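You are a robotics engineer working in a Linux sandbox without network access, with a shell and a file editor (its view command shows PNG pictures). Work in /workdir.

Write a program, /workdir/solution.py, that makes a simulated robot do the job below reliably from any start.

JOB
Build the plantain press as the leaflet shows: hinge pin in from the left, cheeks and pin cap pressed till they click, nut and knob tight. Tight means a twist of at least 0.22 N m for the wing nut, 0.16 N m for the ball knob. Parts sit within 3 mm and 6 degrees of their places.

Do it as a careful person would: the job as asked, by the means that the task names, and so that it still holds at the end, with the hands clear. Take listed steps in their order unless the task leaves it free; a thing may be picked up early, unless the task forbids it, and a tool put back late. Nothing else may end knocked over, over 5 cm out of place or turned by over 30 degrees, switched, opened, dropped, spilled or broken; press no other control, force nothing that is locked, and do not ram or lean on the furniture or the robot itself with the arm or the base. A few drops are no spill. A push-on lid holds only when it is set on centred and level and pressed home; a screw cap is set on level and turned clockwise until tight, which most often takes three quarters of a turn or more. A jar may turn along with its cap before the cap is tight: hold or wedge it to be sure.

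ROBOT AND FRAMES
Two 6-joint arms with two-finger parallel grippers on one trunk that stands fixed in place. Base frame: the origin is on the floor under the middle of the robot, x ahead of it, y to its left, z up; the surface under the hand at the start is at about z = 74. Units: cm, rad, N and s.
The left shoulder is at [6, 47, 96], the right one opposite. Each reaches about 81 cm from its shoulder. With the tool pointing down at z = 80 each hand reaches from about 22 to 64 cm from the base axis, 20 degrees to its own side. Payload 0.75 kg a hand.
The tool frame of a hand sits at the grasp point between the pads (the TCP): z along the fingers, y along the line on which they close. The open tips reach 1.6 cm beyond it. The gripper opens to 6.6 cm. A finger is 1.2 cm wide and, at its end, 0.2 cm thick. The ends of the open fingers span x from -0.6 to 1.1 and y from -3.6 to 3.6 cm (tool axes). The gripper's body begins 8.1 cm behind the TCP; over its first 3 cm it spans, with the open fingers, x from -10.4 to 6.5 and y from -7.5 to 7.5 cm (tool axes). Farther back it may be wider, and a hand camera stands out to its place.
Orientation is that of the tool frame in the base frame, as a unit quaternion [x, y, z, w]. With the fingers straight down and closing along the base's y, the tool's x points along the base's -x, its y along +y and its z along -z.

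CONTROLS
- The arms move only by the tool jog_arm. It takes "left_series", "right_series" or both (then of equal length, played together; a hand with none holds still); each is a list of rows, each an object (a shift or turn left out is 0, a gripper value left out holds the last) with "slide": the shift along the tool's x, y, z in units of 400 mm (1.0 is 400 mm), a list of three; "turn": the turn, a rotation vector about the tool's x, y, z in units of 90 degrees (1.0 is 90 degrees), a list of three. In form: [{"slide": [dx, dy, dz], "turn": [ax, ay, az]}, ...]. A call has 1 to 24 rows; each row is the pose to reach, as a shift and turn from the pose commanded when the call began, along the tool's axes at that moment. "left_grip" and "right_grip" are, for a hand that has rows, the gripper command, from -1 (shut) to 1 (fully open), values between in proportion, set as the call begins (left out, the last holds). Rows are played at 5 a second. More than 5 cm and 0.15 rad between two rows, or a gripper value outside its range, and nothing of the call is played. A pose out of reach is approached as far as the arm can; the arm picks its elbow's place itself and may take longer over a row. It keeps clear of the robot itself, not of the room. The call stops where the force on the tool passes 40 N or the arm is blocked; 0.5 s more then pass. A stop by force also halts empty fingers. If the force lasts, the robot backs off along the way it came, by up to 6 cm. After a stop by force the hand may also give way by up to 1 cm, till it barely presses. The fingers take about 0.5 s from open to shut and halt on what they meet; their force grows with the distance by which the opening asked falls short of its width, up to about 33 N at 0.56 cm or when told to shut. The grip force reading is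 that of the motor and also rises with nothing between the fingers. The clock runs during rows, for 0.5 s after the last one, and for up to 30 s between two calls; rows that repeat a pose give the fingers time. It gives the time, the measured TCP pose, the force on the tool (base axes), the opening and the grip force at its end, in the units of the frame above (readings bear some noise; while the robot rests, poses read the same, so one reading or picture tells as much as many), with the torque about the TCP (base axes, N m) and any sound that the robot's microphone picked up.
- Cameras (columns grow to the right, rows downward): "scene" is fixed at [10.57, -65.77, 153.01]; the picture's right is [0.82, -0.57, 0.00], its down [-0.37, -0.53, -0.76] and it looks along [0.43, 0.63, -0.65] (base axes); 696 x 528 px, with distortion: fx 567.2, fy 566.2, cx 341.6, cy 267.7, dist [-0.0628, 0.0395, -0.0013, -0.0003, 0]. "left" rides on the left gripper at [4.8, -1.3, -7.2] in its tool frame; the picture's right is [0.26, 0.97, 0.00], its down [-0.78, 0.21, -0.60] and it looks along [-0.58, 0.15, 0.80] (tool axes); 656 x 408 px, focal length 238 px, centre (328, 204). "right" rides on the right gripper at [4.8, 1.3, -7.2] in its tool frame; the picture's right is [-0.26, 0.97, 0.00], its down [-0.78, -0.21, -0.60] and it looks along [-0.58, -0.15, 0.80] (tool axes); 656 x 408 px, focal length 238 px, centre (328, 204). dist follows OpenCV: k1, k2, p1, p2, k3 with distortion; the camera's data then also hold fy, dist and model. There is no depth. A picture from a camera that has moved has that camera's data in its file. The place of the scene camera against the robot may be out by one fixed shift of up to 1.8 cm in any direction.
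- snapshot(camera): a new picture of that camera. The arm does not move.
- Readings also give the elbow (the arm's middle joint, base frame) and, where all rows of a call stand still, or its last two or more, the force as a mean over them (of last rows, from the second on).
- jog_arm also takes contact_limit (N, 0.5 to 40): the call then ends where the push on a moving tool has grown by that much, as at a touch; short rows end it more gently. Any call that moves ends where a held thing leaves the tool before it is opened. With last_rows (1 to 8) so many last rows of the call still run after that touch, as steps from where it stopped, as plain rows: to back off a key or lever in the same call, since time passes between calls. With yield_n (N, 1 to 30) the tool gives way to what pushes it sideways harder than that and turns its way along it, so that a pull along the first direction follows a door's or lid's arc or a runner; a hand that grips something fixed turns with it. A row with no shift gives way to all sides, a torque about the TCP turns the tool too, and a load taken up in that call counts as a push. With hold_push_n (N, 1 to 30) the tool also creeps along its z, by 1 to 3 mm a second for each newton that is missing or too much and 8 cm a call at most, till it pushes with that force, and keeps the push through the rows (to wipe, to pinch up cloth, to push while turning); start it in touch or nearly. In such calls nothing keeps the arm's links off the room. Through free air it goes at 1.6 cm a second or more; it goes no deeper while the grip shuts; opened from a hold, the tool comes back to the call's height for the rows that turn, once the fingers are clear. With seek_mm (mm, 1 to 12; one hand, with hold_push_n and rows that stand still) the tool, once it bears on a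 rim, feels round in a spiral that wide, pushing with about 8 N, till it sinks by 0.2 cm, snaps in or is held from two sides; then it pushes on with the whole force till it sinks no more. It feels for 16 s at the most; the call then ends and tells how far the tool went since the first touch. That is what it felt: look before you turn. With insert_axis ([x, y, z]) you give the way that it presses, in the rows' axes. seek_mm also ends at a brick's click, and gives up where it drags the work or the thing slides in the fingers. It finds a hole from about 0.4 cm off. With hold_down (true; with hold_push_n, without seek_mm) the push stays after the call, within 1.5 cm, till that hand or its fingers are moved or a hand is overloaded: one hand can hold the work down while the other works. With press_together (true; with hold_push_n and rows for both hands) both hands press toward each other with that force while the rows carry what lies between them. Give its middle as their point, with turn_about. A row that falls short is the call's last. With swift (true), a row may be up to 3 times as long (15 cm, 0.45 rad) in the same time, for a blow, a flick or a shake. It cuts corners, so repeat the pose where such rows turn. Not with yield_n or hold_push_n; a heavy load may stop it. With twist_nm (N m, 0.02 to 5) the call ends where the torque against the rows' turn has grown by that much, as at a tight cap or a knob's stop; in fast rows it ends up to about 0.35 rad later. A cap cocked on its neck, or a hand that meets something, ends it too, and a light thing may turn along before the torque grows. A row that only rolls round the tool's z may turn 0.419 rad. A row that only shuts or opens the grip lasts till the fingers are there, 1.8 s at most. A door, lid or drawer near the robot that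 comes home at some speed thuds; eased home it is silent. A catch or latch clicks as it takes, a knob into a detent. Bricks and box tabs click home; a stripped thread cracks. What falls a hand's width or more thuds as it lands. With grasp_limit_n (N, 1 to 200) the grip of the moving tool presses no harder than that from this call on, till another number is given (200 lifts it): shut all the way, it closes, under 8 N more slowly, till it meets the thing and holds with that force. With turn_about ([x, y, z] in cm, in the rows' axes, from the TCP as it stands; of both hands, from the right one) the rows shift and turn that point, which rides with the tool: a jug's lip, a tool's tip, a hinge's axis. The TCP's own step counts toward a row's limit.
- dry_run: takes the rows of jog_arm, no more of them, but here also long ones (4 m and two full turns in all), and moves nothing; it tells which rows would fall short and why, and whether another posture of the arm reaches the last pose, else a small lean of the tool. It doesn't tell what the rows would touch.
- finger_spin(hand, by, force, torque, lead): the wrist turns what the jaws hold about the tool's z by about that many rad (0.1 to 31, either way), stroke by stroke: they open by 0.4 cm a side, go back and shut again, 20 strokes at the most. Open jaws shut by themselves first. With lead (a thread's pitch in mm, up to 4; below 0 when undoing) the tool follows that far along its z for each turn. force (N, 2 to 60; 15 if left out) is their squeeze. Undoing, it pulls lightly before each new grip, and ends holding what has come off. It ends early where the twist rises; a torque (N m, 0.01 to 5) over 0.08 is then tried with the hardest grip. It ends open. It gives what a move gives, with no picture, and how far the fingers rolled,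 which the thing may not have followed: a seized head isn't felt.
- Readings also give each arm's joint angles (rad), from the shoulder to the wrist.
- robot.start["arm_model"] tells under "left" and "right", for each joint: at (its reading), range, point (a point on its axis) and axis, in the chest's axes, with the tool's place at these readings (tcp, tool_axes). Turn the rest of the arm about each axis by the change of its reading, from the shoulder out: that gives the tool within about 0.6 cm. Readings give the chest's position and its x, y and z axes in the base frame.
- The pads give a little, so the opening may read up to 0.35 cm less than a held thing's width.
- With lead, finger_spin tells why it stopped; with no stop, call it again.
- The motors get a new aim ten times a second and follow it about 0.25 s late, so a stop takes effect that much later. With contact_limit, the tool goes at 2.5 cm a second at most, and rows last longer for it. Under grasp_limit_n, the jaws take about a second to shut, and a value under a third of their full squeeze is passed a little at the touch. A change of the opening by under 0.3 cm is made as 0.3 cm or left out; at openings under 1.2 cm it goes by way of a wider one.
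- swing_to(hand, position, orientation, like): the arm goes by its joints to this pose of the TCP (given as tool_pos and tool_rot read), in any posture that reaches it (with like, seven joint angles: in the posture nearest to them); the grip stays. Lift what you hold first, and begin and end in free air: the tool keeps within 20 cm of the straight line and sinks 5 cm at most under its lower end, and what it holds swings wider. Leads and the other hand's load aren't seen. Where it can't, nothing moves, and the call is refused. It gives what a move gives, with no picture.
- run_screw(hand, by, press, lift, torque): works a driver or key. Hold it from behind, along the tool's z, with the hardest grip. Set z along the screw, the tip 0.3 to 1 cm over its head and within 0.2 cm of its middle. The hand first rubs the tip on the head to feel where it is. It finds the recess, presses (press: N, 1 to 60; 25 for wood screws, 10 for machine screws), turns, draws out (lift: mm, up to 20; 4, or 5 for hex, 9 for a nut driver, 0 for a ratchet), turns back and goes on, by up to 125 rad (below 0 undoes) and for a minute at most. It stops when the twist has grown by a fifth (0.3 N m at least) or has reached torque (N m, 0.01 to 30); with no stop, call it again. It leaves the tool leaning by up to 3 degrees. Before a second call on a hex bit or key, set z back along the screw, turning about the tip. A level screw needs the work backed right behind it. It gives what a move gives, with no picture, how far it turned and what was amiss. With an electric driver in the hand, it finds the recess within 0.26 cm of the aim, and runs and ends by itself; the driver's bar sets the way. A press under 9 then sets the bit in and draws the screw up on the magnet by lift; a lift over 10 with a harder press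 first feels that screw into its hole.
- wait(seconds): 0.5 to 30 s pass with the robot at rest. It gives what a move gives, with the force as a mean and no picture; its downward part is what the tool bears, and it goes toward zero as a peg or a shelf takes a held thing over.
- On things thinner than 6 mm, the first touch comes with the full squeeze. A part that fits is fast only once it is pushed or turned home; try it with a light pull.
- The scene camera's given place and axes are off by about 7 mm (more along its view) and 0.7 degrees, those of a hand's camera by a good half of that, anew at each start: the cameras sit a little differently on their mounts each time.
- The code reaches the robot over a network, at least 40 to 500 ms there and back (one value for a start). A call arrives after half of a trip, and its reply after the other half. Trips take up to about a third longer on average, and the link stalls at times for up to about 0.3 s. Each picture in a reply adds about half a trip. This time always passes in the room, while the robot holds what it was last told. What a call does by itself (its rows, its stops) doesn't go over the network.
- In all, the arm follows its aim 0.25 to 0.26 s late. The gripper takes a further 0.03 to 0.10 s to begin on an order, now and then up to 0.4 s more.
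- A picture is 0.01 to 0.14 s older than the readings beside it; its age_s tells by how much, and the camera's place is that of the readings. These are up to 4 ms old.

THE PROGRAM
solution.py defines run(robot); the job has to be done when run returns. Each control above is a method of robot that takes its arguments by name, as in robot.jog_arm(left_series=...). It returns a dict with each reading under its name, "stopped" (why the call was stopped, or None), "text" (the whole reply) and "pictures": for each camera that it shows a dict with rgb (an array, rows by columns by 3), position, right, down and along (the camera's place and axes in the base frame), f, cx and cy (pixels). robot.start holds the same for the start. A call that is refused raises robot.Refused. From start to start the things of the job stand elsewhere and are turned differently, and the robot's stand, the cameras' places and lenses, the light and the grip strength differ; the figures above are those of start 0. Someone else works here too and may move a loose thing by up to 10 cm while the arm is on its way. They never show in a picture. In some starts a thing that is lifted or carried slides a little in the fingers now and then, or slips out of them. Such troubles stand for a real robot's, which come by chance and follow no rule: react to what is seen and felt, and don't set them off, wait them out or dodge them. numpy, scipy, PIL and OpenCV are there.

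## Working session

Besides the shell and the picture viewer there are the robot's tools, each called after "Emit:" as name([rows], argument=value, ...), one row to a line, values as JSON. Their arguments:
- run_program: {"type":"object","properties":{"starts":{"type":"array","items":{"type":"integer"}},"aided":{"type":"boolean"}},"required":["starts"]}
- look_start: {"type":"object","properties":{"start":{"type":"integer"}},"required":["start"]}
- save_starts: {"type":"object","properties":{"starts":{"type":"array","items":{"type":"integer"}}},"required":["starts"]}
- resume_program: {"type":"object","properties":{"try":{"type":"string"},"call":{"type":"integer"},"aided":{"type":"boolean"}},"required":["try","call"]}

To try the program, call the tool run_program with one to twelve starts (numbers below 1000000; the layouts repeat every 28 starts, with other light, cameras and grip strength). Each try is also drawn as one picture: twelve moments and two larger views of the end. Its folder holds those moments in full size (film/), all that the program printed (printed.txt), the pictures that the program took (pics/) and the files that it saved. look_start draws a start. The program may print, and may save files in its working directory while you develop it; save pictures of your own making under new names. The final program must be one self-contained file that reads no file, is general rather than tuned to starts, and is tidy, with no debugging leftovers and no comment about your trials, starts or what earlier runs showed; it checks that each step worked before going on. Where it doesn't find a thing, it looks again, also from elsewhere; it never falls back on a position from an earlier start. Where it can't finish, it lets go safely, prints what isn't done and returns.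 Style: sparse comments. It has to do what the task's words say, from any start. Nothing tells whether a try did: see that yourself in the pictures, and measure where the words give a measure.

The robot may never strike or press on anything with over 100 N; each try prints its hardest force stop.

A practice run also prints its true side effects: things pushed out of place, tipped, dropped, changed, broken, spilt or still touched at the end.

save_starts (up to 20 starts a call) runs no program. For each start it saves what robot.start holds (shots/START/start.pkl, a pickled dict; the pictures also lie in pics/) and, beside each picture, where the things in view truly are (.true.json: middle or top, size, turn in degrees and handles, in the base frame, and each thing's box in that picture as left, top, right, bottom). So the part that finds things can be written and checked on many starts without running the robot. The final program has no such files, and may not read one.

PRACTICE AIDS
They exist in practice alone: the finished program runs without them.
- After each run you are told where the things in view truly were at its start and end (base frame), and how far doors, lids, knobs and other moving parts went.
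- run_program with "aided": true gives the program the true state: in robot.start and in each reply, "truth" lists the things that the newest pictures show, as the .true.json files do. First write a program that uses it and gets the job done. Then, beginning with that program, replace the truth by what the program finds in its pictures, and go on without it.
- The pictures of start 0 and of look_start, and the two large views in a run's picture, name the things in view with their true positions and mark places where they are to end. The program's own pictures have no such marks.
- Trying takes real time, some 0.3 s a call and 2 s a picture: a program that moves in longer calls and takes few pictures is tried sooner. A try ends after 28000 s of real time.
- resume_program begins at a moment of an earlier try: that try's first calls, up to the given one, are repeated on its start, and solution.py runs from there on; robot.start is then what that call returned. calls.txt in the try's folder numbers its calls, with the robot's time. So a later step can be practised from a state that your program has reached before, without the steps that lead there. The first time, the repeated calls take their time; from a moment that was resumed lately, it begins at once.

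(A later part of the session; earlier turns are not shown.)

```bash
cd /workdir && for s in 1 9 0; do echo == $s; grep -v ' look \| spot \| search \| study \|calibrate\| drag ' runs/061_start$s/notes.txt | cut -c1-260 | head -70; done
```

```text
== 1
[16 24s v4] lever board [ 55.2  -15.51 -13.77]
[19 31s v5] press board [55.91 36.01  7.02]
[21 34s v6] base [53.98  9.1  -3.85]
[40 77s v15] base [37.42  7.38  0.15]
[40 77s v15] checkpoint ready
[40 77s v15] grip cap 0.87 16 0.44
[45 91s v16] find cap 0.99 [-0.04  0.03 -0.01  0.11 -0.    0.02]
[47 93s v17] find cap 1.0 [-0.03  0.04 -0.03  0.28  0.01  0.32]
[50 99s v17] at grip [ 0.1   0.02  0.14 -0.18  0.22  0.09]
[51 101s v17] width 1.91
[53 105s v18] hold 1.0 1 1.91 [-0.13 -0.03 -0.07 -0.06 -1.41 -0.2 ]
[55 111s v18]  ROBOT jog_arm ['heard: thud']
[55 111s v18] DROPPED cap [43.15 -7.72 91.67]
[55 111s v18] checkpoint dropped cap
[107 258s v32] locate cap 11 0.76 [  33.24  -29.49   75.01    3.88   -0.97 -174.04]
[107 258s v32] LOCATED cap (array([ 33.2, -28.6,  75. ]), 'z', array([-0.05,  0.01,  1.  ]), 'yaw -174') TRUTH [[[33.0, -28.8, 75.0], -173.0, 90]]
[107 258s v32] grip cap 2.93 16 0.44
[111 271s v33] find cap 1.0 [ -11.09  -26.38   -1.2     3.71   -0.55 -159.95]
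[113 274s v34] find cap 1.0 [ -11.14  -26.43   -1.19    3.72   -0.69 -159.68]
[115 278s v34] at grip [ 0.02  0.07 -0.01 -0.48  0.35 -0.22]
[116 280s v34] width 1.87
[118 284s v35] hold 1.0 1 1.87 [-0.   -0.04  0.02  0.01 -1.19 -0.12]
[122 300s v35] RESULT cap True
[122 300s v35] grip nut 3.64 28 0.01
[126 309s v36] find nut 0.85 [-0.02  0.01  0.   -0.04  0.02 -0.23]
[128 312s v37] find nut 0.69 [ 0.03 -0.01 -0.    0.03  0.1  -0.1 ]
[129 315s v37] at grip [ 0.02 -0.05  0.03 -0.05  0.19 -0.02]
[130 317s v37] width 1.69
[132 321s v38] hold 0.51 12 1.69 [ 0.04 -0.01 -0.01  0.01 -0.77  0.27]
[134 328s v38]  ROBOT jog_arm ['heard: thud']
[134 328s v38] DROPPED nut [44.06  3.41 90.68]
[134 328s v38] checkpoint dropped nut
[151 392s v41] locate nut 0 0.55 [ 50.94   4.71  74.02  -0.23   1.62 -21.08]
[151 392s v41] LOCATED nut (array([51. ,  4.7, 75. ]), 'z', array([ 0.03, -0.  ,  1.  ]), 'yaw -21') TRUTH [[[50.6, 4.3, 75.1], -111.0, 0]]
[151 392s v41] grip nut 81.86 44 0.03
[151 392s v41] turning nut 38.58 left [ 50.95   4.71  75.83  29.15 156.58  -5.4 ] 3.96 21
[155 420s v42] find nut 0.79 [ 12.05  -3.5   -8.59  -0.18   1.66 -22.58]
[157 423s v43] find nut 0.69 [ 12.05  -3.53  -8.58  -0.14   1.7  -22.78]
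[164 435s v43] at grip [ 0.02 -0.38 -0.03  0.48 -0.35  0.2 ]
[165 437s v43] width 0.29
[166 439s v43] TROUBLE the fingers have missed the nut
[166 439s v43] checkpoint trouble nut 0
[181 490s v46] locate nut 0 0.67 [  51.91    2.19   74.03    2.31   -0.72 -113.34]
[181 490s v46] LOCATED nut (array([51.9,  2.2, 75.1]), 'z', array([-0.03, -0.01,  1.  ]), 'yaw -113') TRUTH [[[51.6, 1.9, 75.1], -23.0, 0]]
[181 490s v46] grip nut 164.2 28 0.02
[181 490s v46] turning nut 14.76 left [ 51.76   2.24  75.83  30.82 149.25  -7.68] 1.76 28
[185 515s v47] find nut 0.72 [  13.06   -6.76   -8.74    5.38    0.81 -113.24]
[187 518s v48] find nut 0.79 [  13.13   -6.73   -8.73    5.41    0.87 -113.12]
[194 530s v48] at grip [-0.27 -0.05 -0.22 -0.09 -0.48  0.  ]
[195 532s v48] width 1.66
[197 536s v49] hold 0.63 7 1.66 [ 0.13 -0.04  0.1  -0.37  1.97 -0.74]
[197 536s v49] rest nut 1.54 [ 28.01  -6.01  74.02  -1.92   0.18 170.78] [ 28.05  -5.94  75.96 121.72 102.13 -30.81]
[200 546s v50] hold 0.62 7 1.66 [ 0.15 -0.03  0.12 -0.62  2.71 -0.96]
[204 556s v50] put [-0.23  0.11 -0.05  0.37  0.56 -0.14] [0.1 1.1 4.1]
[218 609s v53] locate nut 0 0.61 [ 27.89  -5.94  74.05   4.46  -1.45 163.62]
[218 609s v53] LOCATED nut (array([27.9, -6. , 75.1]), 'z', array([ 0.05, -0.03,  1.  ]), 'yaw 164') TRUTH [[[27.9, -6.1, 75.1], -106.0, 0]]
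[218 609s v53] grip nut 2.6 20 2.33
[222 634s v54] find nut 0.59 [-11.36 -13.33  -8.56   4.24  -1.45 160.24]
[224 637s v55] find nut 0.52 [-11.34 -13.37  -8.57   4.12  -1.37 160.39]
[225 640s v55] at grip [-0.08 -0.02 -0.1  -0.01 -0.38  0.43]
[226 642s v55] width 1.69
[228 645s v56] hold 0.73 7 1.69 [-0.    0.02  0.12  0.01 -6.31 -0.84]
[232 662s v56] RESULT nut True
[232 662s v56] grip left cheek 0.03 4 0.42
[235 668s v57] find left cheek 0.96 [ 0.01  0.02  0.   -0.05  0.02  0.12]
[237 671s v58] find left cheek 0.95 [-0.02  0.03  0.   -0.    0.03  0.2 ]
[239 676s v58] at grip [-0.03  0.01  0.16  0.14 -0.21 -0.06]
[240 678s v58] width 1.33
[242 681s v59] hold 0.94 1 1.33 [ 0.03  0.   -0.2  -0.11  0.62 -0.14]
[244 687s v59] DROPPED left cheek [58.44 40.38 86.79]
== 9
[19 30s v5] lever board [ 52.37 -15.89 -30.03]
[22 36s v6] press board [57.74 33.28 12.64]
[24 38s v7] base [56.15 10.01  3.61]
[43 80s v16] base [36.49  8.97  1.16]
[43 80s v16] checkpoint ready
[43 80s v16] grip cap 0.7 16 0.43
[48 95s v17] find cap 1.0 [-0.03  0.04 -0.    0.11 -0.   -0.06]
[50 97s v18] find cap 0.99 [-0.04  0.04 -0.03  0.3  -0.    0.3 ]
[53 103s v18] at grip [-0.06  0.03  0.04 -0.38 -0.05  0.25]
[54 105s v18] width 1.9
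[56 109s v19] hold 1.0 1 1.9 [ 0.   -0.03  0.04 -0.01 -1.34 -0.15]
[58 114s v19]  ROBOT jog_arm ['heard: thud']
[58 114s v19] DROPPED cap [46.76  0.73 91.42]
[58 114s v19] checkpoint dropped cap
[77 152s v24] locate cap 2 0.59 [ 60.01  -5.83  73.76 -10.35  -7.91 153.11]
[77 152s v24] LOCATED cap (array([60.4, -5. , 73.9]), 'z', array([-0.15, -0.07,  0.99]), 'yaw 154') TRUTH [[[59.3, -5.3, 75.0], -27.0, 90]]
[77 152s v24] grip cap 167.52 16 0.43
[77 152s v24] turning cap 39.8 right [ 60.22  -5.36  75.73 -74.2  120.63  28.48] 1.99 42
[80 163s v25] find cap 0.78 [  9.76   4.27  -1.74  -6.79  -8.67 179.62]
[82 165s v26] find cap 0.86 [   9.81    4.43   -1.69    6.8     8.61 -179.51]
[83 168s v26] at grip [ 0.08  0.01  0.01 -0.07  0.22  0.33]
[84 169s v26] width 1.84
[86 173s v27] hold 0.76 7 1.84 [ 0.11 -0.05 -0.09  0.16 18.34 -0.1 ]
[86 173s v27] rest cap 6.02 [  28.66  -16.52   74.98    6.95    3.19 -129.12] [  28.19  -16.23   76.71 -138.26   50.32   68.87]
[89 183s v28] hold 0.82 7 1.84 [ 0.12 -0.04 -0.13 -0.21 18.11 -0.45]
[92 189s v28] put [-0.11  0.04 -0.11  0.02  0.23  0.08] [-1.4 -2.3  5.2]
[105 226s v31] locate cap 0 0.77 [  29.08  -16.41   74.98    6.75    3.24 -129.44]
[105 226s v31] LOCATED cap (array([ 28.4, -15.8,  75. ]), 'z', array([-0.07, -0.08,  0.99]), 'yaw -130') TRUTH [[[28.0, -15.8, 75.0], 51.0, 90]]
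[105 226s v31] grip cap 1.89 16 0.43
[109 238s v32] find cap 1.0 [ -12.59  -18.87   -1.23    5.4     4.25 -102.42]
[111 241s v33] find cap 0.99 [ -12.57  -18.88   -1.24    5.5     4.12 -102.38]
[113 245s v33] at grip [-0.03 -0.02 -0.04  0.13 -0.36 -0.45]
[114 247s v33] width 1.9
[116 250s v34] hold 1.0 1 1.9 [-0.02 -0.03  0.1   0.01 -0.7  -0.1 ]
[120 265s v34] RESULT cap True
[120 265s v34] grip nut 3.06 24 0.34
[124 273s v35] find nut 0.84 [ 0.    0.03 -0.   -0.09  0.04 -0.33]
[126 275s v36] find nut 0.74 [ 0.04  0.01 -0.01 -0.08  0.15 -0.06]
[128 280s v36] at grip [ 0.06  0.05  0.16 -0.27 -0.33  0.5 ]
[129 281s v36] width 1.69
[131 285s v37] hold 0.47 12 1.69 [-0.05 -0.01 -0.08 -0.37  2.61  0.15]
[133 292s v37]  ROBOT jog_arm ['heard: thud']
[133 292s v37] DROPPED nut [48.52 -3.72 90.71]
[133 292s v37] checkpoint dropped nut
[148 338s v40] locate nut 0 0.7 [53.73 -0.05 74.03 -0.18  1.71 -1.47]
[148 338s v40] LOCATED nut (array([53.8, -0. , 75. ]), 'z', array([0.03, 0.  , 1.  ]), 'yaw -1') TRUTH [[[53.3, 0.2, 75.1], 89.0, 0]]
[148 338s v40] grip nut 52.78 44 0.03
[148 338s v40] turning nut 55.63 right [  53.75   -0.4    75.77 -101.3   103.94   38.88] 1.77 42
[152 366s v41] find nut 0.64 [-5.63  9.81 -1.19 -0.41  1.57 24.91]
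[154 368s v42] find nut 0.45 [-5.63  9.8  -1.2  -0.43  1.5  25.  ]
[155 371s v42] at grip [-0.12 -0.01 -0.03  0.06  0.04  0.11]
[156 373s v42] width 1.69
[158 376s v43] hold 0.8 7 1.69 [ 0.06  0.01 -0.04  0.23  1.72 -0.32]
[158 376s v43] rest nut 2.7 [ 27.99 -16.01  74.02  -0.11   1.32  10.09] [  28.07  -16.32   75.75 -111.38   93.46   44.91]
[161 385s v44] hold 0.84 7 1.69 [ 0.07  0.01 -0.06  0.38  1.79 -0.8 ]
[164 392s v44] put [ 0.14  0.14  0.09  0.45 -0.21  0.01] [-1.9 -2.9  7.9]
[177 439s v47] locate nut 0 0.71 [ 28.01 -15.61  74.02  -0.43   0.69   9.89]
[177 439s v47] LOCATED nut (array([ 28. , -15.6,  75. ]), 'z', array([0.01, 0.01, 1.  ]), 'yaw 10') TRUTH [[[27.7, -15.5, 75.1], 101.0, 0]]
[177 439s v47] grip nut 1.16 24 0.31
[181 467s v48] find nut 0.77 [-21.92 -15.67  -1.18  -0.6    0.55  36.66]
[183 470s v49] find nut 0.79 [-21.9  -15.58  -1.17  -0.67   0.6   36.61]
[185 474s v49] at grip [-0.05 -0.06 -0.01 -0.19 -0.13 -0.12]
[186 476s v49] width 1.69
[188 479s v50] hold 0.7 7 1.69 [ 0.03 -0.   -0.06  0.32 -0.91  0.22]
[192 496s v50] RESULT nut True
[192 496s v50] grip left cheek 0.06 12 0.38
[195 503s v51] find left cheek 0.99 [-0.    0.02 -0.    0.01 -0.    0.37]
[197 505s v52] find left cheek 0.95 [-0.01  0.04 -0.02  0.14  0.3   0.32]
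[198 508s v52] at grip [0.07 0.   0.15 0.   0.17 0.03]
[199 510s v52] width 1.35
== 0
[16 24s v4] lever board [48.23 -9.82 -0.43]
[19 31s v5] press board [52.67 36.23  3.63]
[21 33s v6] base [59.77 11.85  5.74]
[42 81s v16] base [36.34 10.08  0.19]
[42 81s v16] checkpoint ready
[42 81s v16] grip washer 1.12 28 0.31
[47 96s v17] find washer 0.96 [ 0.03  0.03  0.   -0.03  0.12 -0.01]
[49 98s v18] find washer 0.86 [-0.03  0.03 -0.01 -0.08  0.22 -0.04]
[51 103s v18] at grip [ 0.06 -0.   -0.    0.22 -0.   -0.12]
[52 104s v18] width 2.58
[54 108s v19] hold 0.75 7 2.58 [-0.06 -0.01 -0.    0.08  0.12 -0.03]
[56 114s v19]  ROBOT jog_arm ['heard: thud']
[56 114s v19] DROPPED washer [39.74 -1.61 91.5 ]
[56 114s v19] checkpoint dropped washer
[70 151s v22] locate washer 0 0.42 [ 40.88  -3.71  76.24  48.87 -16.71 -51.5 ]
[70 151s v22] LOCATED washer (array([40.7, -3.8, 76.4]), 'z', array([-0.55, -0.53,  0.65]), 'yaw -55') TRUTH [[[40.1, -3.3, 76.3], -110.0, 49]]
[70 151s v22] turning washer 12.23 right [ 40.41  -4.16  77.24 -49.29 123.33  22.46] 2.71 49
[74 164s v23] find washer 0.56 [ -1.03   5.22   0.11  49.09 -15.45 -48.81]
[76 167s v24] find washer 0.79 [ -1.04   5.12   0.08  49.19 -15.48 -48.89]
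[78 172s v24] at grip [ 0.02 -0.03  0.01 -0.04 -0.31 -0.61]
[79 174s v24] width 2.69
[81 177s v25] hold 0.84 7 2.69 [-0.03 -0.01 -0.04 -0.14  2.11 -0.  ]
[81 177s v25] rest washer 11.4 [ 28.   -14.    74.     0.03   0.14 -38.68] [ 28.13 -13.76  75.12 -89.42 154.88   1.04]
[84 186s v26] hold 0.93 1 2.69 [ 0.01 -0.01 -0.1  -0.06  3.59  0.02]
[87 192s v26] put [-0.02  0.13  0.58  0.38  0.06 -0.05] [-6.  -8.3 19.4]
[99 227s v29] locate washer 0 0.83 [ 27.99 -13.65  74.06  -2.74   0.32 -37.93]
[99 227s v29] LOCATED washer (array([ 28. , -13.6,  74.3]), 'z', array([0.02, 0.04, 1.  ]), 'yaw -38') TRUTH [[[27.7, -13.3, 74.2], -102.0, 0]]
[99 227s v29] grip washer 3.0 32 0.0
[103 243s v30] find washer 0.95 [-13.37  -5.38  -2.01  -2.56   0.26 -34.46]
[105 245s v31] find washer 0.93 [-13.46  -5.37  -1.96  -2.34   0.22 -34.34]
[112 259s v31] at grip [-0.25 -0.05  0.01 -0.34  0.09 -2.3 ]
[113 261s v31] width 2.58
[115 265s v32] hold 0.95 1 2.58 [ 0.3  -0.02 -0.09  0.04 -0.73 -0.04]
[119 282s v32] RESULT washer True
[119 282s v32] grip cap 0.91 16 0.37
[123 291s v33] find cap 0.99 [-0.04  0.03 -0.02  0.13 -0.01 -0.15]
[125 294s v34] find cap 0.99 [-0.03  0.04 -0.05  0.32 -0.01 -0.01]
[127 298s v34] at grip [ 0.04 -0.06  0.09  0.26 -0.27 -0.16]
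[128 300s v34] width 1.9
[130 303s v35] hold 0.99 1 1.9 [-0.12 -0.03 -0.05  0.   -1.4  -0.06]
[132 310s v35]  ROBOT jog_arm ['heard: thud']
[132 310s v35] DROPPED cap [42.58  0.71 91.47]
[132 310s v35] checkpoint dropped cap
[146 347s v38] locate cap 0 0.55 [  42.64   -0.41   76.2     0.07   -0.66 -140.98]
[146 347s v38] LOCATED cap (array([42.1,  0.3, 76.2]), 'z', array([-0.  ,  0.01,  1.  ]), 'yaw -141') TRUTH [[[41.6, 0.9, 76.2], 40.0, 90]]
[146 347s v38] grip cap 8.65 16 0.38
[150 360s v39] find cap 0.95 [  -1.39   -6.27   -4.81    0.12   -0.79 -140.71]
[152 363s v40] find cap 0.94 [  -1.41   -6.31   -4.83    0.19   -0.98 -141.29]
[159 376s v40] at grip [-0.1   0.16 -0.06 -0.19 -0.18  1.12]
[160 378s v40] width 1.9
[162 381s v41] hold 0.96 1 1.9 [ 0.05 -0.03  0.14 -0.11 -0.31 -0.51]
[166 398s v41] RESULT cap True
[166 398s v41] grip left cheek 0.0 4 0.35
[169 403s v42] find left cheek 0.96 [-0.02  0.04  0.   -0.05 -0.03  0.26]
[171 406s v43] find left cheek 0.85 [-0.04  0.04  0.01 -0.04 -0.1   0.48]
[173 411s v43] at grip [-0.06  0.01  0.04  0.1  -0.27  0.15]
[174 413s v43] width 1.33
[176 416s v44] hold 0.93 1 1.33 [-0.02  0.01 -0.03  0.1   0.76 -0.02]
[178 423s v44]  ROBOT jog_arm ['heard: thud']
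[178 423s v44] DROPPED left cheek [49.97 26.81 87.17]
[178 423s v44] checkpoint dropped left cheek
[192 466s v47] locate left cheek 0 0.83 [49.15 27.7  75.87 48.97 93.44 94.01]
[192 466s v47] LOCATED left cheek (array([52.5, 30. , 75.9]), 'z', array([0.82, 0.57, 0.01]), 'yaw 124') TRUTH [[[51.6, 30.4, 75.9], -141.0, 90], [[59.9, 38.7, 79.4], -89.0, 0]]
[192 466s v47] turning left cheek 13.16 left [  53.63   30.79   76.78   51.42 -165.48    3.14] 4.35 -7
[196 499s v48] find left cheek 0.93 [-11.84 -16.4    0.5   49.66  93.03  94.13]
[198 502s v49] find left cheek 0.91 [-11.82 -16.4    0.46  49.64  92.94  94.19]
[199 504s v49] at grip [ 0.01 -0.02 -0.08  0.16  0.16 -0.03]
[200 506s v49] width 4.35
[202 510s v50] hold 0.94 1 4.35 [-0.01  0.01  0.07 -0.3   1.4   0.25]
[202 510s v50] rest left cheek 7.29 [ 32.51  24.84  74.11  11.62  -3.42 -29.81] [ 32.39  24.69  79.61 106.88  61.71 -77.66]
```

```bash
cd /workdir && for s in 1 9 0; do echo == $s; grep -v ' look \| spot \| search \| study \|calibrate\| drag ' runs/061_start$s/notes.txt | cut -c1-230 | sed -n '70,112p'; done
```

```text
== 1
[244 687s v59] DROPPED left cheek [58.44 40.38 86.79]
[244 687s v59] checkpoint dropped left cheek
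[261 741s v63] locate left cheek 1 0.67 [  40.78   33.42   77.36 -116.3   -19.43 -117.59]
[261 741s v63] LOCATED left cheek (array([44.6, 34.7, 77.4]), 'z', array([0.95, 0.33, 0.01]), 'yaw -161') TRUTH [[[44.6, 34.5, 77.4], -71.0, 90], [[61.7, 40.8, 79.4], -77.0, 0]]
[261 741s v63] turning left cheek 0.36 left [  46.31   35.32   77.86   22.81 -136.43    8.76] 1.38 -42
[265 771s v64] find left cheek 0.97 [ -22.1    -8.63    1.96 -122.46   -3.96 -123.6 ]
[267 773s v65] find left cheek 0.95 [ -22.1    -8.45    1.95 -120.64    0.51 -121.12]
[268 776s v65]  ROBOT jog_arm ['stopped in row 9 (left hand): the force on the tool passed its limit at 40 N (the readings are from after the stop)']
[270 780s v65]  ROBOT jog_arm ['stopped in row 11 (left hand): the force on the tool passed its limit at 40 N (the readings are from after the stop)']
[272 784s v65]  ROBOT jog_arm ['stopped in row 12 (left hand): the force on the tool passed its limit at 41 N (the readings are from after the stop)']
[274 789s v65]  ROBOT jog_arm ['stopped in row 13 (left hand): the force on the tool passed its limit at 40 N (the readings are from after the stop)']
[276 794s v65]  ROBOT jog_arm ['stopped in row 14 (left hand): the force on the tool passed its limit at 40 N (the readings are from after the stop)']
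[278 798s v65]  ROBOT jog_arm ['stopped in row 13 (left hand): the force on the tool passed its limit at 40 N (the readings are from after the stop)']
[280 802s v65]  ROBOT jog_arm ['stopped in row 12 (left hand): the force on the tool passed its limit at 40 N (the readings are from after the stop)']
[281 803s v65] at grip [ 1.38 -1.01 -4.08  1.98 -5.97  1.87]
[282 805s v65] width 0.0
[283 807s v65] TROUBLE the fingers have missed the left cheek
[283 807s v65] checkpoint trouble left cheek 0
[297 850s v68] locate left cheek 0 0.64 [  42.69   33.61   77.37 -116.62  -18.92 -116.94]
[297 850s v68] LOCATED left cheek (array([46.5, 34.9, 77.4]), 'z', array([0.95, 0.32, 0.  ]), 'yaw -161') TRUTH [[[46.6, 34.7, 77.4], -71.0, 90], [[63.8, 41.1, 79.4], -77.0, 0]]
[297 850s v68] turning left cheek 0.39 left [  48.22   35.51   77.84   22.77 -136.44    8.74] 1.4 -42
[301 880s v69] find left cheek 0.93 [ -22.1    -8.61    2.05 -122.77   -3.46 -123.39]
[303 883s v70] find left cheek 0.95 [ -22.12   -8.46    2.04 -121.05    0.39 -121.36]
[304 886s v70]  ROBOT jog_arm ['stopped in row 10 (left hand): the force on the tool passed its limit at 40 N (the readings are from after the stop)']
[306 891s v70]  ROBOT jog_arm ['stopped in row 13 (left hand): the force on the tool passed its limit at 40 N (the readings are from after the stop)']
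[308 895s v70]  ROBOT jog_arm ['stopped in row 13 (left hand): the force on the tool passed its limit at 40 N (the readings are from after the stop)']
[311 903s v70]  ROBOT jog_arm ['stopped in row 12 (left hand): the force on the tool passed its limit at 45 N (the readings are from after the stop)']
[313 907s v70]  ROBOT jog_arm ['stopped in row 13 (left hand): the force on the tool passed its limit at 40 N (the readings are from after the stop)']
[315 912s v70] at grip [ 1.25 -0.74 -3.79  1.89 -5.35  1.64]
[316 914s v70] width 0.0
[317 915s v70] TROUBLE the fingers have missed the left cheek
[317 915s v70] checkpoint trouble left cheek 1
[333 961s v73] locate left cheek 0 0.67 [  44.38   33.83   77.37 -116.61  -19.32 -116.92]
[333 961s v73] LOCATED left cheek (array([48.2, 35.1, 77.4]), 'z', array([0.94, 0.33, 0.  ]), 'yaw -161') TRUTH [[[48.4, 34.9, 77.4], -71.0, 90], [[65.6, 41.3, 79.4], -77.0, 0]]
[333 961s v73] turning left cheek 0.53 left [  49.84   35.73   77.94   24.14 -143.28    7.61] 1.39 -35
[337 992s v74] find left cheek 0.95 [ -22.19   -8.66    1.98 -123.45   -5.08 -123.95]
[339 995s v75] find left cheek 0.97 [ -22.18   -8.57    2.   -122.79   -3.29 -123.13]
[346 1014s v75] at grip [ 0.38 -0.57 -2.5   1.41 -3.18  0.86]
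[347 1016s v75] width 1.37
[349 1020s v76] hold 0.62 10 1.37 [-1.    0.27  3.08 -1.8   1.09 -0.52]
[349 1020s v76] rest left cheek 0.44 [ 36.05  24.01  74.01  -0.45  -0.52 102.09] [ 35.11  27.58  80.68  83.91 100.   -44.52]
[353 1034s v77] hold 0.62 7 1.37 [-1.02  0.11  3.03 -0.96  1.35  0.22]
[356 1040s v77] put [ 0.03  0.06 -0.37  0.21  0.31  0.1 ] [-0.3  1.2  2.7]
== 9
[199 510s v52] width 1.35
[201 514s v53] hold 0.88 7 1.35 [-0.05 -0.   -0.2  -0.01 -0.17  0.12]
[203 521s v53] DROPPED left cheek [56.07 30.97 86.46]
[203 521s v53] checkpoint dropped left cheek
[217 561s v56] locate left cheek 0 0.9 [ 54.76  28.16  76.07 -66.39 -76.72  79.45]
[217 561s v56] LOCATED left cheek (array([50.8, 27.4, 76. ]), 'z', array([-0.98, -0.2 , -0.01]), 'yaw 104') TRUTH [[[50.2, 27.5, 75.9], 177.0, 90], [[64.5, 36.0, 79.4], -79.0, 0]]
[217 561s v56] turning left cheek 38.95 left [ 49.51  27.11  76.93 -13.62 137.44   5.23] 4.42 42
[221 591s v57] find left cheek 0.95 [-11.68 -11.7    0.58 -70.16 -68.71  71.19]
[223 594s v58] find left cheek 1.0 [-11.64 -11.74   0.42 -68.64 -69.95  69.34]
[226 603s v58]  ROBOT jog_arm ['stopped in row 11 (left hand): the force on the tool passed its limit at 42 N (the readings are from after the stop)']
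[229 610s v58]  ROBOT jog_arm ['stopped in row 10 (left hand): the force on the tool passed its limit at 46 N (the readings are from after the stop)']
[231 614s v58]  ROBOT jog_arm ['stopped in row 11 (left hand): the force on the tool passed its limit at 40 N (the readings are from after the stop)']
[233 618s v58] at grip [-3.05 -0.81 -1.44  1.86 -3.24 -2.54]
[234 620s v58] width 0.0
[235 621s v58] TROUBLE the fingers have missed the left cheek
[235 621s v58] checkpoint trouble left cheek 0
[250 664s v61] locate left cheek 0 0.96 [ 55.46  26.61  75.86 -63.04 -76.81  77.84]
[250 664s v61] LOCATED left cheek (array([51.5, 25.8, 75.9]), 'z', array([-0.98, -0.19,  0.01]), 'yaw 101') TRUTH [[[50.9, 25.9, 75.9], 85.0, 90], [[65.3, 34.9, 79.4], -76.0, 0]]
[250 664s v61] turning left cheek 25.76 left [ 50.1   25.55  76.87 -12.79 130.49   5.83] 4.35 49
[254 691s v62] find left cheek 1.0 [-12.02 -11.4    0.49 -70.83 -66.93  67.98]
[256 694s v63] find left cheek 0.98 [-12.03 -11.49   0.44 -70.67 -67.52  67.81]
[258 699s v63] at grip [-0.08  0.   -0.06 -0.07 -0.22  0.44]
[259 701s v63] width 4.33
[261 704s v64] hold 0.97 1 4.33 [ 0.1   0.   -0.   -0.19  0.21 -0.32]
[261 704s v64] rest left cheek 0.0 [36.02 24.02 74.01  0.15 -0.33 50.08] [  36.77   23.35   79.42  -48.37 -132.9   -17.6 ]
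[264 716s v65] hold 0.99 1 4.33 [ 0.11 -0.01 -0.01 -0.12  0.24 -0.3 ]
[266 720s v65] put [-0.05 -0.   -0.04  0.14  0.25 -0.21] [0.1 0.9 4.1]
[278 758s v68] locate left cheek 0 0.7 [35.99 23.9  74.01 -0.3   0.44 49.97]
[278 758s v68] LOCATED left cheek (array([36. , 23.9, 78. ]), 'z', array([0.  , 0.01, 1.  ]), 'yaw 50') TRUTH [[[35.6, 24.0, 78.0], 140.0, 0], [[65.3, 34.9, 79.4], -76.0, 0]]
[278 758s v68] grip left cheek 1.54 0 0.38
[283 790s v69] find left cheek 0.72 [-6.78 12.07 -0.79 -6.48 -4.13 72.71]
[285 793s v70] find left cheek 0.8 [-7.49 12.25 -0.95 -2.12 -0.13 72.64]
[287 798s v70] at grip [-0.03  0.01  0.01 -0.15  0.23 -0.08]
[288 800s v70] width 1.35
[290 804s v71] hold 0.95 1 1.35 [ 0.01  0.01 -0.02 -0.99 -0.45  0.02]
[290 804s v71] checkpoint got left cheek
[293 812s v72] hold 0.96 1 1.35 [ 0.03  0.   -0.04 -1.12 -0.37 -0.27]
[295 814s v73] hold 1.0 1 1.35 [ 0.06 -0.01 -0.06 -0.99 -0.95 -0.25]
[297 816s v74] hold 0.97 1 1.35 [ 0.07 -0.01 -0.07 -1.   -0.98 -0.25]
[300 821s v74] over 1.5 [ 0.05 -0.07  1.7   0.1   0.04 -0.13]
[302 823s v75] hold 0.95 1 1.35 [ 0.06 -0.   -0.06 -0.44 -1.37 -0.11]
[302 823s v75] probe [-0.02 -0.02  1.08 -0.06  0.11 -0.1 ] [ 0.8 -2.4 -0.9]
[304 826s v76] hold 0.97 1 1.35 [ 0.06 -0.   -0.06 -0.4  -1.4  -0.  ]
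== 0
[202 510s v50] rest left cheek 7.29 [ 32.51  24.84  74.11  11.62  -3.42 -29.81] [ 32.39  24.69  79.61 106.88  61.71 -77.66]
[206 526s v51] hold 0.85 7 4.35 [ 0.01  0.    0.1  -0.54 -0.04  0.11]
[209 532s v51] put [ 0.07  0.02 -0.12 -0.12  0.07  0.17] [-3.4  2.4  4.9]
[222 576s v54] locate left cheek 0 0.9 [ 32.72  24.79  74.76  85.68 -26.08 -21.91]
[222 576s v54] LOCATED left cheek (array([30.7, 21.3, 74.8]), 'z', array([-0.51, -0.86,  0.02]), 'yaw -28') TRUTH [[[30.0, 21.7, 74.7], 60.0, 90], [[59.9, 38.7, 79.4], -89.0, 0]]
[222 576s v54] turning left cheek 4.45 left [  29.84   19.96   75.59 -145.65  -82.74  -26.99] 4.42 None
[225 602s v55] find left cheek 0.98 [-11.45  12.59  -0.2   85.96 -25.28 -21.73]
[227 604s v56] find left cheek 0.97 [-11.46  12.61  -0.26  86.26 -24.55 -22.4 ]
[228 607s v56] at grip [ 0.04 -0.01 -0.19 -0.16  0.   -0.51]
[229 609s v56] width 4.35
[231 613s v57] hold 0.85 7 4.35 [-0.05  0.01  0.21  0.51 -0.49  0.42]
[231 613s v57] rest left cheek 1.31 [ 32.01  23.99  74.01  -0.05  -0.19 -27.58] [ 32.45  24.8   79.69 110.87  64.01 -73.87]
[234 624s v58] hold 0.79 7 4.35 [-0.06  0.    0.24  0.6   0.18  0.31]
[236 629s v58] put [ 0.04  0.04 -0.03 -0.19 -0.17  0.03] [-2.6  2.4  4.5]
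[249 673s v61] locate left cheek 0 0.88 [ 32.1   24.16  74.01  -0.13   0.35 -29.01]
[249 673s v61] LOCATED left cheek (array([32.1, 24.2, 78. ]), 'z', array([0.01, 0.  , 1.  ]), 'yaw -29') TRUTH [[[31.5, 24.4, 78.0], 62.0, 0], [[59.9, 38.7, 79.4], -89.0, 0]]
[249 673s v61] grip left cheek 0.03 0 0.35
[253 698s v62] find left cheek 0.87 [-12.63  12.01  -0.94  -0.06  -0.25 -60.98]
[255 702s v63] find left cheek 0.78 [-12.66  12.03  -0.93  -0.1   -0.21 -61.01]
[256 705s v63] at grip [-0.08 -0.   -0.01  0.09 -0.24 -0.09]
[257 707s v63] width 1.33
[259 710s v64] hold 0.89 7 1.33 [0.01 0.01 0.03 0.11 1.25 0.12]
[259 710s v64] checkpoint got left cheek
[262 718s v65] hold 0.98 1 1.33 [0.01 0.02 0.04 0.35 1.44 0.3 ]
[264 720s v66] hold 0.99 1 1.33 [0.03 0.01 0.03 0.3  1.64 0.27]
[266 723s v67] hold 0.99 1 1.33 [0.04 0.01 0.02 0.26 1.74 0.24]
[272 733s v67] over 1.5 [ 0.06 -0.1   1.64 -0.23  0.03 -0.23]
[274 735s v68] hold 0.98 1 1.33 [0.03 0.02 0.02 0.26 1.63 0.19]
[274 735s v68] probe [-0.    0.02  1.07  0.23  0.33 -0.25] [ 0.3 -0.8 -1.2]
[276 738s v69] hold 0.97 1 1.33 [ 0.05  0.01 -0.    0.19  0.79  0.28]
[276 738s v69] down [ 0.07 -0.02  0.19  0.02 -0.79 -0.13] [ 1.3 -1.2  0.8]
[279 743s v70] find left cheek 0.85 [ 0.07  0.02  0.19 -0.07 -0.5  -0.16]
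[279 743s v70] checkpoint in left cheek
[284 751s v71] press 16 [ 1.2 -0.6 13. ] [ 0.01 -0.15 -0.27  0.31 -0.05 -0.12]
[285 752s v71] press 24 [-0.8  1.3 18.4] [ 0.04 -0.11 -0.28  0.31  0.06 -0.12]
[286 754s v71] DONE ROBOT jog_arm ['heard: snap']
[286 754s v71] press 32 [ 2.  -0.8 27.1] [ 0.04 -0.11 -0.21  0.2  -0.16  0.  ]
[287 756s v71] RESULT left cheek True
[287 756s v71] grip cup 0.05 8 2.87
[290 764s v72] find cup 0.88 [ 0.04 -0.03 -0.   -0.07  0.09 -0.08]
[292 766s v73] find cup 0.9 [ 0.03 -0.06 -0.03 -0.07  0.05 -0.1 ]
[293 769s v73] at grip [ 0.03 -0.    0.21 -0.05  0.01  0.25]
[294 771s v73] width 5.64
```

```bash
cd /workdir && grep -v ' look \| spot \| search \| study \|calibrate\| drag \| hold \| over \| probe ' runs/061_start0/notes.txt | cut -c1-230 | sed -n '95,130p'; for s in 2 4; do echo == $s; grep 'TROUBLE\|LOCATED\|stopped\|turning\|RESULT\|DROPPED\|find right cheek\|SETUP' runs/061_start$s/notes.txt | cut -c1-230 | head -60; done
```

```text
[298 781s v74] checkpoint dropped cup
[312 814s v77] locate cup 0 0.78 [ 46.7   21.49  77.3  -41.47 169.28  24.08]
[312 814s v77] LOCATED cup (array([46.7, 21.9, 76.1]), 'z', array([ 0.  ,  0.28, -0.96]), 'yaw 151') TRUTH [[[46.1, 22.2, 76.0], -163.0, 163]]
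[312 814s v77] turning cup 22.67 left [ 46.49  22.32  76.7   70.91 114.73 -32.31] 6.04 49
[316 832s v78] find cup 0.93 [-14.09  -8.1    1.96 -40.85 169.25  25.27]
[318 835s v79] find cup 0.72 [-13.68  -8.22   1.9  -41.36 169.21  25.72]
[324 851s v79]  ROBOT jog_arm ['stopped in row 9 (left hand): the force on the tool passed its limit at 46 N (the readings are from after the stop)']
[326 855s v79]  ROBOT jog_arm ['stopped in row 9 (left hand): the force on the tool passed its limit at 40 N (the readings are from after the stop)']
[327 856s v79] at grip [-2.1   0.71 -0.88 -1.11 -2.    1.62]
[328 858s v79] width 0.0
[329 859s v79] TROUBLE the fingers have missed the cup
[329 859s v79] checkpoint trouble cup 0
[344 897s v82] locate cup 0 0.87 [ 46.    21.18  77.25 -42.99 169.45  22.  ]
[344 897s v82] LOCATED cup (array([46. , 21.5, 76. ]), 'z', array([ 0.  ,  0.26, -0.97]), 'yaw 150') TRUTH [[[45.5, 21.9, 76.0], -164.0, 164]]
[344 897s v82] turning cup 23.41 left [  46.26   21.09   76.59  -86.8  -143.48  -10.66] 6.03 -14
[347 914s v83] find cup 0.98 [  9.46  11.58   1.44 -44.02 169.32  21.95]
[349 916s v84] find cup 1.0 [  9.49  11.55   1.4  -43.96 169.31  21.85]
[351 921s v84] at grip [-0.03  0.06 -0.01 -0.21  0.07 -0.43]
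[352 923s v84] width 5.71
[354 926s v85] rest cup 17.13 [ 31.6   23.91  77.25  69.8  152.56  13.05] [  31.56   23.66   76.65 -163.57  -59.53  -20.08]
[360 943s v86] put [-0.18 -0.01  0.14 -0.11 -0.44  0.03] [-0.5  0.8  2.2]
[373 978s v89] locate cup 0 0.98 [ 31.95  23.44  76.64  75.55 162.76  -1.01]
[373 978s v89] LOCATED cup (array([32. , 23.4, 75.3]), 'z', array([ 0.  , -0.01, -1.  ]), 'yaw -98') TRUTH [[[31.4, 23.7, 75.3], 111.0, 180]]
[373 978s v89] turning cup 49.36 left [ 32.31  23.72  75.98 141.26  51.69 -64.37] 5.86 None
[377 1002s v90] find cup 0.75 [ -4.58  13.75   0.8   75.06 163.27   4.15]
[379 1005s v91] find cup 0.52 [ -4.69  13.68   0.68  76.3  162.98  -0.68]
[381 1010s v91] at grip [-0.08 -0.02 -0.05  0.18 -0.33 -0.27]
[382 1011s v91] width 5.61
[384 1015s v92] rest cup 45.87 [32.3  25.34 76.82 82.66 -8.06 -8.92] [  32.21   24.74   77.27   88.8  -105.83   39.54]
[392 1041s v93] put [ 0.14 -0.23 -0.03  0.23  0.16 -0.07] [0.6 1.5 0.1]
[405 1078s v96] locate cup 0 0.72 [ 33.03  25.22  76.91  87.7  -17.89   0.72]
[405 1078s v96] LOCATED cup (array([32.8, 23.9, 76.9]), 'z', array([-0.19, -0.98,  0.01]), 'yaw 1') TRUTH [[[32.2, 24.2, 76.8], -10.0, 90]]
[405 1078s v96] turning cup 1.43 left [  32.59   22.98   77.47 -118.49  -97.55  -37.36] 5.84 None
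[408 1092s v97] find cup 0.9 [ -3.51  15.52   1.15  88.13 -17.63   1.08]
[410 1095s v98] find cup 0.89 [ -3.51  15.53   1.12  88.22 -18.01   1.28]
[412 1100s v98] at grip [-0.09 -0.03  0.   -0.24 -0.02  0.41]
== 2
[46 82s v17] find right cheek 0.97 [ 0.    0.03 -0.01  0.06 -0.07  0.  ]
[48 84s v18] find right cheek 0.9 [ 0.    0.06 -0.04  0.13 -0.25  0.06]
[57 104s v19] DROPPED right cheek [52.21 17.56 86.72]
[71 142s v22] LOCATED right cheek (array([52.4, 17.5, 78. ]), 'z', array([-0.  ,  0.01,  1.  ]), 'yaw 162') TRUTH [[[66.5, 41.1, 79.4], -110.0, 0], [[52.7, 17.6, 78.0], -108.0, 0]]
[75 169s v23] find right cheek 0.0 [  -5.07  -20.92   -1.39    0.43   -0.47 -178.11]
[75 169s v23] TROUBLE the right cheek is not where it was
[90 219s v26] LOCATED right cheek (array([53.8, 21.5, 75.5]), 'z', array([0.29, 0.92, 0.25]), 'yaw 161') TRUTH [[[66.5, 41.1, 79.4], -110.0, 0], [[54.0, 21.7, 75.4], -110.0, 76]]
[90 219s v26] turning right cheek 3.36 left [  54.24   23.03   76.49   95.75 -130.82   17.75] 4.38 -21
[95 249s v27] find right cheek 0.93 [  -5.06  -20.48   -0.92    3.51 -109.82 -141.71]
[97 251s v28] find right cheek 0.81 [  -5.06  -20.48   -0.94    2.82 -109.67 -141.32]
[124 325s v33] LOCATED right cheek (array([34.3, 21.8, 78. ]), 'z', array([-0., -0.,  1.]), 'yaw 10') TRUTH [[[66.5, 41.1, 79.4], -110.0, 0], [[34.6, 22.0, 78.0], 100.0, 0]]
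[128 354s v34] find right cheek 0.0 [-13.94  17.31  -0.89   0.12  -0.16  19.31]
[128 354s v34] TROUBLE the right cheek is not where it was
[196 636s v51] LOCATED right cheek (array([29.2, 46.9, 74.9]), 'z', array([ 0.52,  0.85, -0.  ]), 'yaw 142') TRUTH [[[66.5, 41.1, 79.4], -110.0, 0], [[29.4, 47.0, 74.7], 58.0, 90]]
[196 636s v51] turning right cheek 2.63 left [  30.11   48.45   75.37   69.02 -123.07   26.49] 4.47 -42
[200 666s v52] find right cheek 0.87 [-37.86  -4.97  -0.54   7.7  119.83 118.76]
[202 668s v53] find right cheek 0.88 [-37.86  -4.94  -0.63  10.69 120.83 120.35]
[233 742s v58] LOCATED right cheek (array([33.9, 21.8, 78. ]), 'z', array([-0.,  0.,  1.]), 'yaw 68') TRUTH [[[66.5, 41.1, 79.4], -110.0, 0], [[34.3, 21.9, 78.0], -23.0, 0]]
[236 764s v59] find right cheek 0.82 [-14.21  17.22  -0.89  -0.06  -0.24  76.71]
[238 767s v60] find right cheek 0.84 [-14.17  17.23  -0.89  -0.3   -0.76  77.91]
[257 799s v67] find right cheek 0.86 [  -0.01   -0.04    0.18   -0.41   -0.11 -179.92]
[266 812s v68] RESULT right cheek True
[266 812s v68] turning nut 8.79 right [ 57.33  -8.64  76.89  -3.21 130.97   1.46] 3.96 49
[298 901s v75] LOCATED nut (array([ 28.2, -15.9,  75.1]), 'z', array([0.04, 0.04, 1.  ]), 'yaw 100') TRUTH [[[28.7, -15.8, 75.1], 10.0, 0]]
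[311 951s v78] DROPPED nut [31.   -5.28 90.8 ]
[583 2222s v151]  ROBOT jog_arm ['stopped in row 8 (left hand): the force on the tool passed its limit at 47 N (the readings are from after the stop)']
[595 2274s v154]  ROBOT jog_arm ['stopped in row 13 (left hand): the force on the tool passed its limit at 40 N (the readings are from after the stop)']
[613 2346s v159] LOCATED nut None TRUTH [[[21.2, 2.8, 74.8], -178.0, 124]]
[613 2346s v159] TROUBLE the nut is nowhere to be seen
[628 2416s v162] LOCATED nut (array([20.8,  2.5, 74.8]), 'z', array([-0.04,  0.83, -0.55]), 'yaw -85') TRUTH [[[21.2, 2.8, 74.8], -178.0, 124]]
[628 2416s v162] TROUBLE the nut lies out of reach
[657 2534s v168] LOCATED nut (array([20.8,  2.6, 74.8]), 'z', array([-0.  ,  0.88, -0.48]), 'yaw -87') TRUTH [[[21.2, 2.8, 74.8], -178.0, 124]]
[657 2534s v168] TROUBLE the nut lies out of reach
[685 2651s v174] LOCATED nut (array([20.9,  2.5, 74.8]), 'z', array([-0.04,  0.83, -0.56]), 'yaw -86') TRUTH [[[21.2, 2.8, 74.8], -178.0, 124]]
[685 2651s v174] TROUBLE the nut lies out of reach
[704 2713s v177] LOCATED nut (array([20.8,  2.6, 74.8]), 'z', array([-0.07,  0.8 , -0.6 ]), 'yaw -82') TRUTH [[[21.2, 2.8, 74.8], -178.0, 124]]
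[704 2713s v177] TROUBLE the nut lies out of reach
[739 2859s v185] LOCATED nut (array([20.8,  2.6, 74.8]), 'z', array([-0.  ,  0.88, -0.47]), 'yaw -88') TRUTH [[[21.2, 2.8, 74.8], -178.0, 124]]
[739 2859s v185] TROUBLE the nut lies out of reach
[739 2859s v185] RESULT nut False
[755 2907s v188] DROPPED punch [45.08 23.77 87.97]
[770 2942s v191] LOCATED punch (array([52.4, 27.7, 77. ]), 'z', array([ 0.8 ,  0.44, -0.4 ]), 'yaw 161') TRUTH [[[52.7, 27.8, 77.0], -38.0, 113]]
[770 2942s v191] turning punch 14.55 left [  51.85   27.41   78.29   39.33 -154.56    7.29] 4.42 -21
[798 3025s v198] LOCATED punch (array([35. , 21.7, 75.8]), 'z', array([ 0.66, -0.66, -0.36]), 'yaw 86') TRUTH [[[35.2, 21.8, 75.8], -98.0, 113]]
[798 3025s v198] turning punch 9.35 left [  34.61   22.08   76.88  -55.81 -135.62  -17.6 ] 4.43 None
[828 3110s v205] LOCATED punch (array([34.2, 23.1, 77.6]), 'z', array([-0.  ,  0.01,  1.  ]), 'yaw 105') TRUTH [[[34.5, 23.1, 77.7], 104.0, 0]]
[842 3153s v208] RESULT punch True
[855 3180s v211] DROPPED pin [53.76 29.17 91.48]
[870 3214s v214] LOCATED pin (array([53.1, 25.7, 74.9]), 'z', array([-0.  , -0.34,  0.94]), 'yaw -11') TRUTH [[[53.1, 25.8, 75.7], 10.0, 96]]
[884 3252s v217] RESULT pin True
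== 4
[44 84s v16] find right cheek 1.0 [ 0.01  0.03 -0.01  0.23  0.03  0.07]
[46 87s v17] find right cheek 1.0 [ 0.01  0.04 -0.02  0.1  -0.01  0.13]
[52 102s v18] DROPPED right cheek [62.22 33.99 86.69]
[66 143s v21] LOCATED right cheek (array([62.1, 34.2, 79.2]), 'z', array([ 0.01, -0.  ,  1.  ]), 'yaw -13') TRUTH [[[63.4, 44.2, 79.4], -102.0, 0], [[61.9, 34.1, 79.2], -104.0, 0]]
[69 174s v22] find right cheek 0.0 [ 0.53 -4.19 -0.19  0.01  0.34 -2.3 ]
[69 174s v22] TROUBLE the right cheek is not where it was
[84 218s v25] LOCATED right cheek (array([63.6, 38.7, 77.5]), 'z', array([ 0.33,  0.94, -0.01]), 'yaw -19') TRUTH [[[63.4, 44.2, 79.4], -102.0, 0], [[63.3, 38.6, 77.5], 29.0, 90]]
[84 218s v25] turning right cheek 24.96 left [ 63.89  39.6   78.45 -93.4  132.31  17.31] 4.37 21
[89 252s v26] find right cheek 0.98 [  0.42  -3.55   2.15 -89.91   7.01  -6.5 ]
[91 255s v27] find right cheek 0.89 [  0.45  -3.5    2.11 -89.71   7.17  -6.01]
[115 328s v32] LOCATED right cheek (array([35.8, 28.7, 74.7]), 'z', array([ 0.07, -1.  ,  0.01]), 'yaw 3') TRUTH [[[63.4, 44.2, 79.4], -102.0, 0], [[35.5, 28.7, 74.7], 93.0, 90]]
[115 328s v32] turning right cheek 4.07 left [  35.9    26.97   75.47 -107.56 -114.9   -26.82] 4.37 None
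[118 354s v33] find right cheek 0.98 [-12.52  25.51  -0.22  89.18   8.27   7.66]
[120 357s v34] find right cheek 0.98 [-12.53  25.49  -0.3   89.16   7.84   8.17]
```

```bash
cd /workdir && grep -h "ROBOT" runs/056_*/notes.txt runs/060_*/notes.txt | sed 's/^\[[^]]*\]//; s/[0-9.]\+/N/g' | cut -c1-200 | sort | uniq -c | sort -rn | head -30; grep -h "TROUBLE" runs/053_*/notes.txt runs/056_*/notes.txt runs/060_*/notes.txt | sed 's/^\[[^]]*\]//' | sort | uniq -c | sort -rn | head -30
```

```text
     58  DONE ROBOT jog_arm ['heard: snap']
     10   ROBOT jog_arm ['stopped in row N (left hand): the torque grew by the amount asked']
      9   ROBOT jog_arm ['left hand out of reach, approached as far as the arm can: row N (row N: joint N at its end (N is at the shoulder); short by N cm and N rad)']
      7   ROBOT jog_arm ['stopped in row N (left hand): the held thing left the tool']
      3   ROBOT jog_arm ['left hand out of reach, approached as far as the arm can: row N (row N: the arm is stretched; short by N cm and N rad)']
      2   ROBOT jog_arm ['stopped in row N (right hand): the held thing left the tool']
      2   ROBOT jog_arm ['stopped in row N (left hand): the force on the tool passed its limit at N N (the readings are from after the stop)']
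      1   ROBOT jog_arm ['heard: thud', 'stopped in row N (left hand): the held thing left the tool']
      1   ROBOT jog_arm ['heard: pop', 'stopped in row N (left hand): the held thing left the tool']
     12  TROUBLE the punch is not where it was
      8  TROUBLE the cap is not where it was
      4  TROUBLE the cup has left the fingers
      3  TROUBLE the lever is not where it was
      3  TROUBLE the base is not to be seen
      2  TROUBLE the punch has left the fingers
      2  TROUBLE the pin has left the fingers
      2  TROUBLE the knob has left the fingers
      1  TROUBLE the pin is not in its place
      1  TROUBLE the left hand cannot reach [45.  9. 82.]
      1  TROUBLE the left cheek has left the fingers
      1  TROUBLE the knob is not tight
      1  TROUBLE the base has not come near
```

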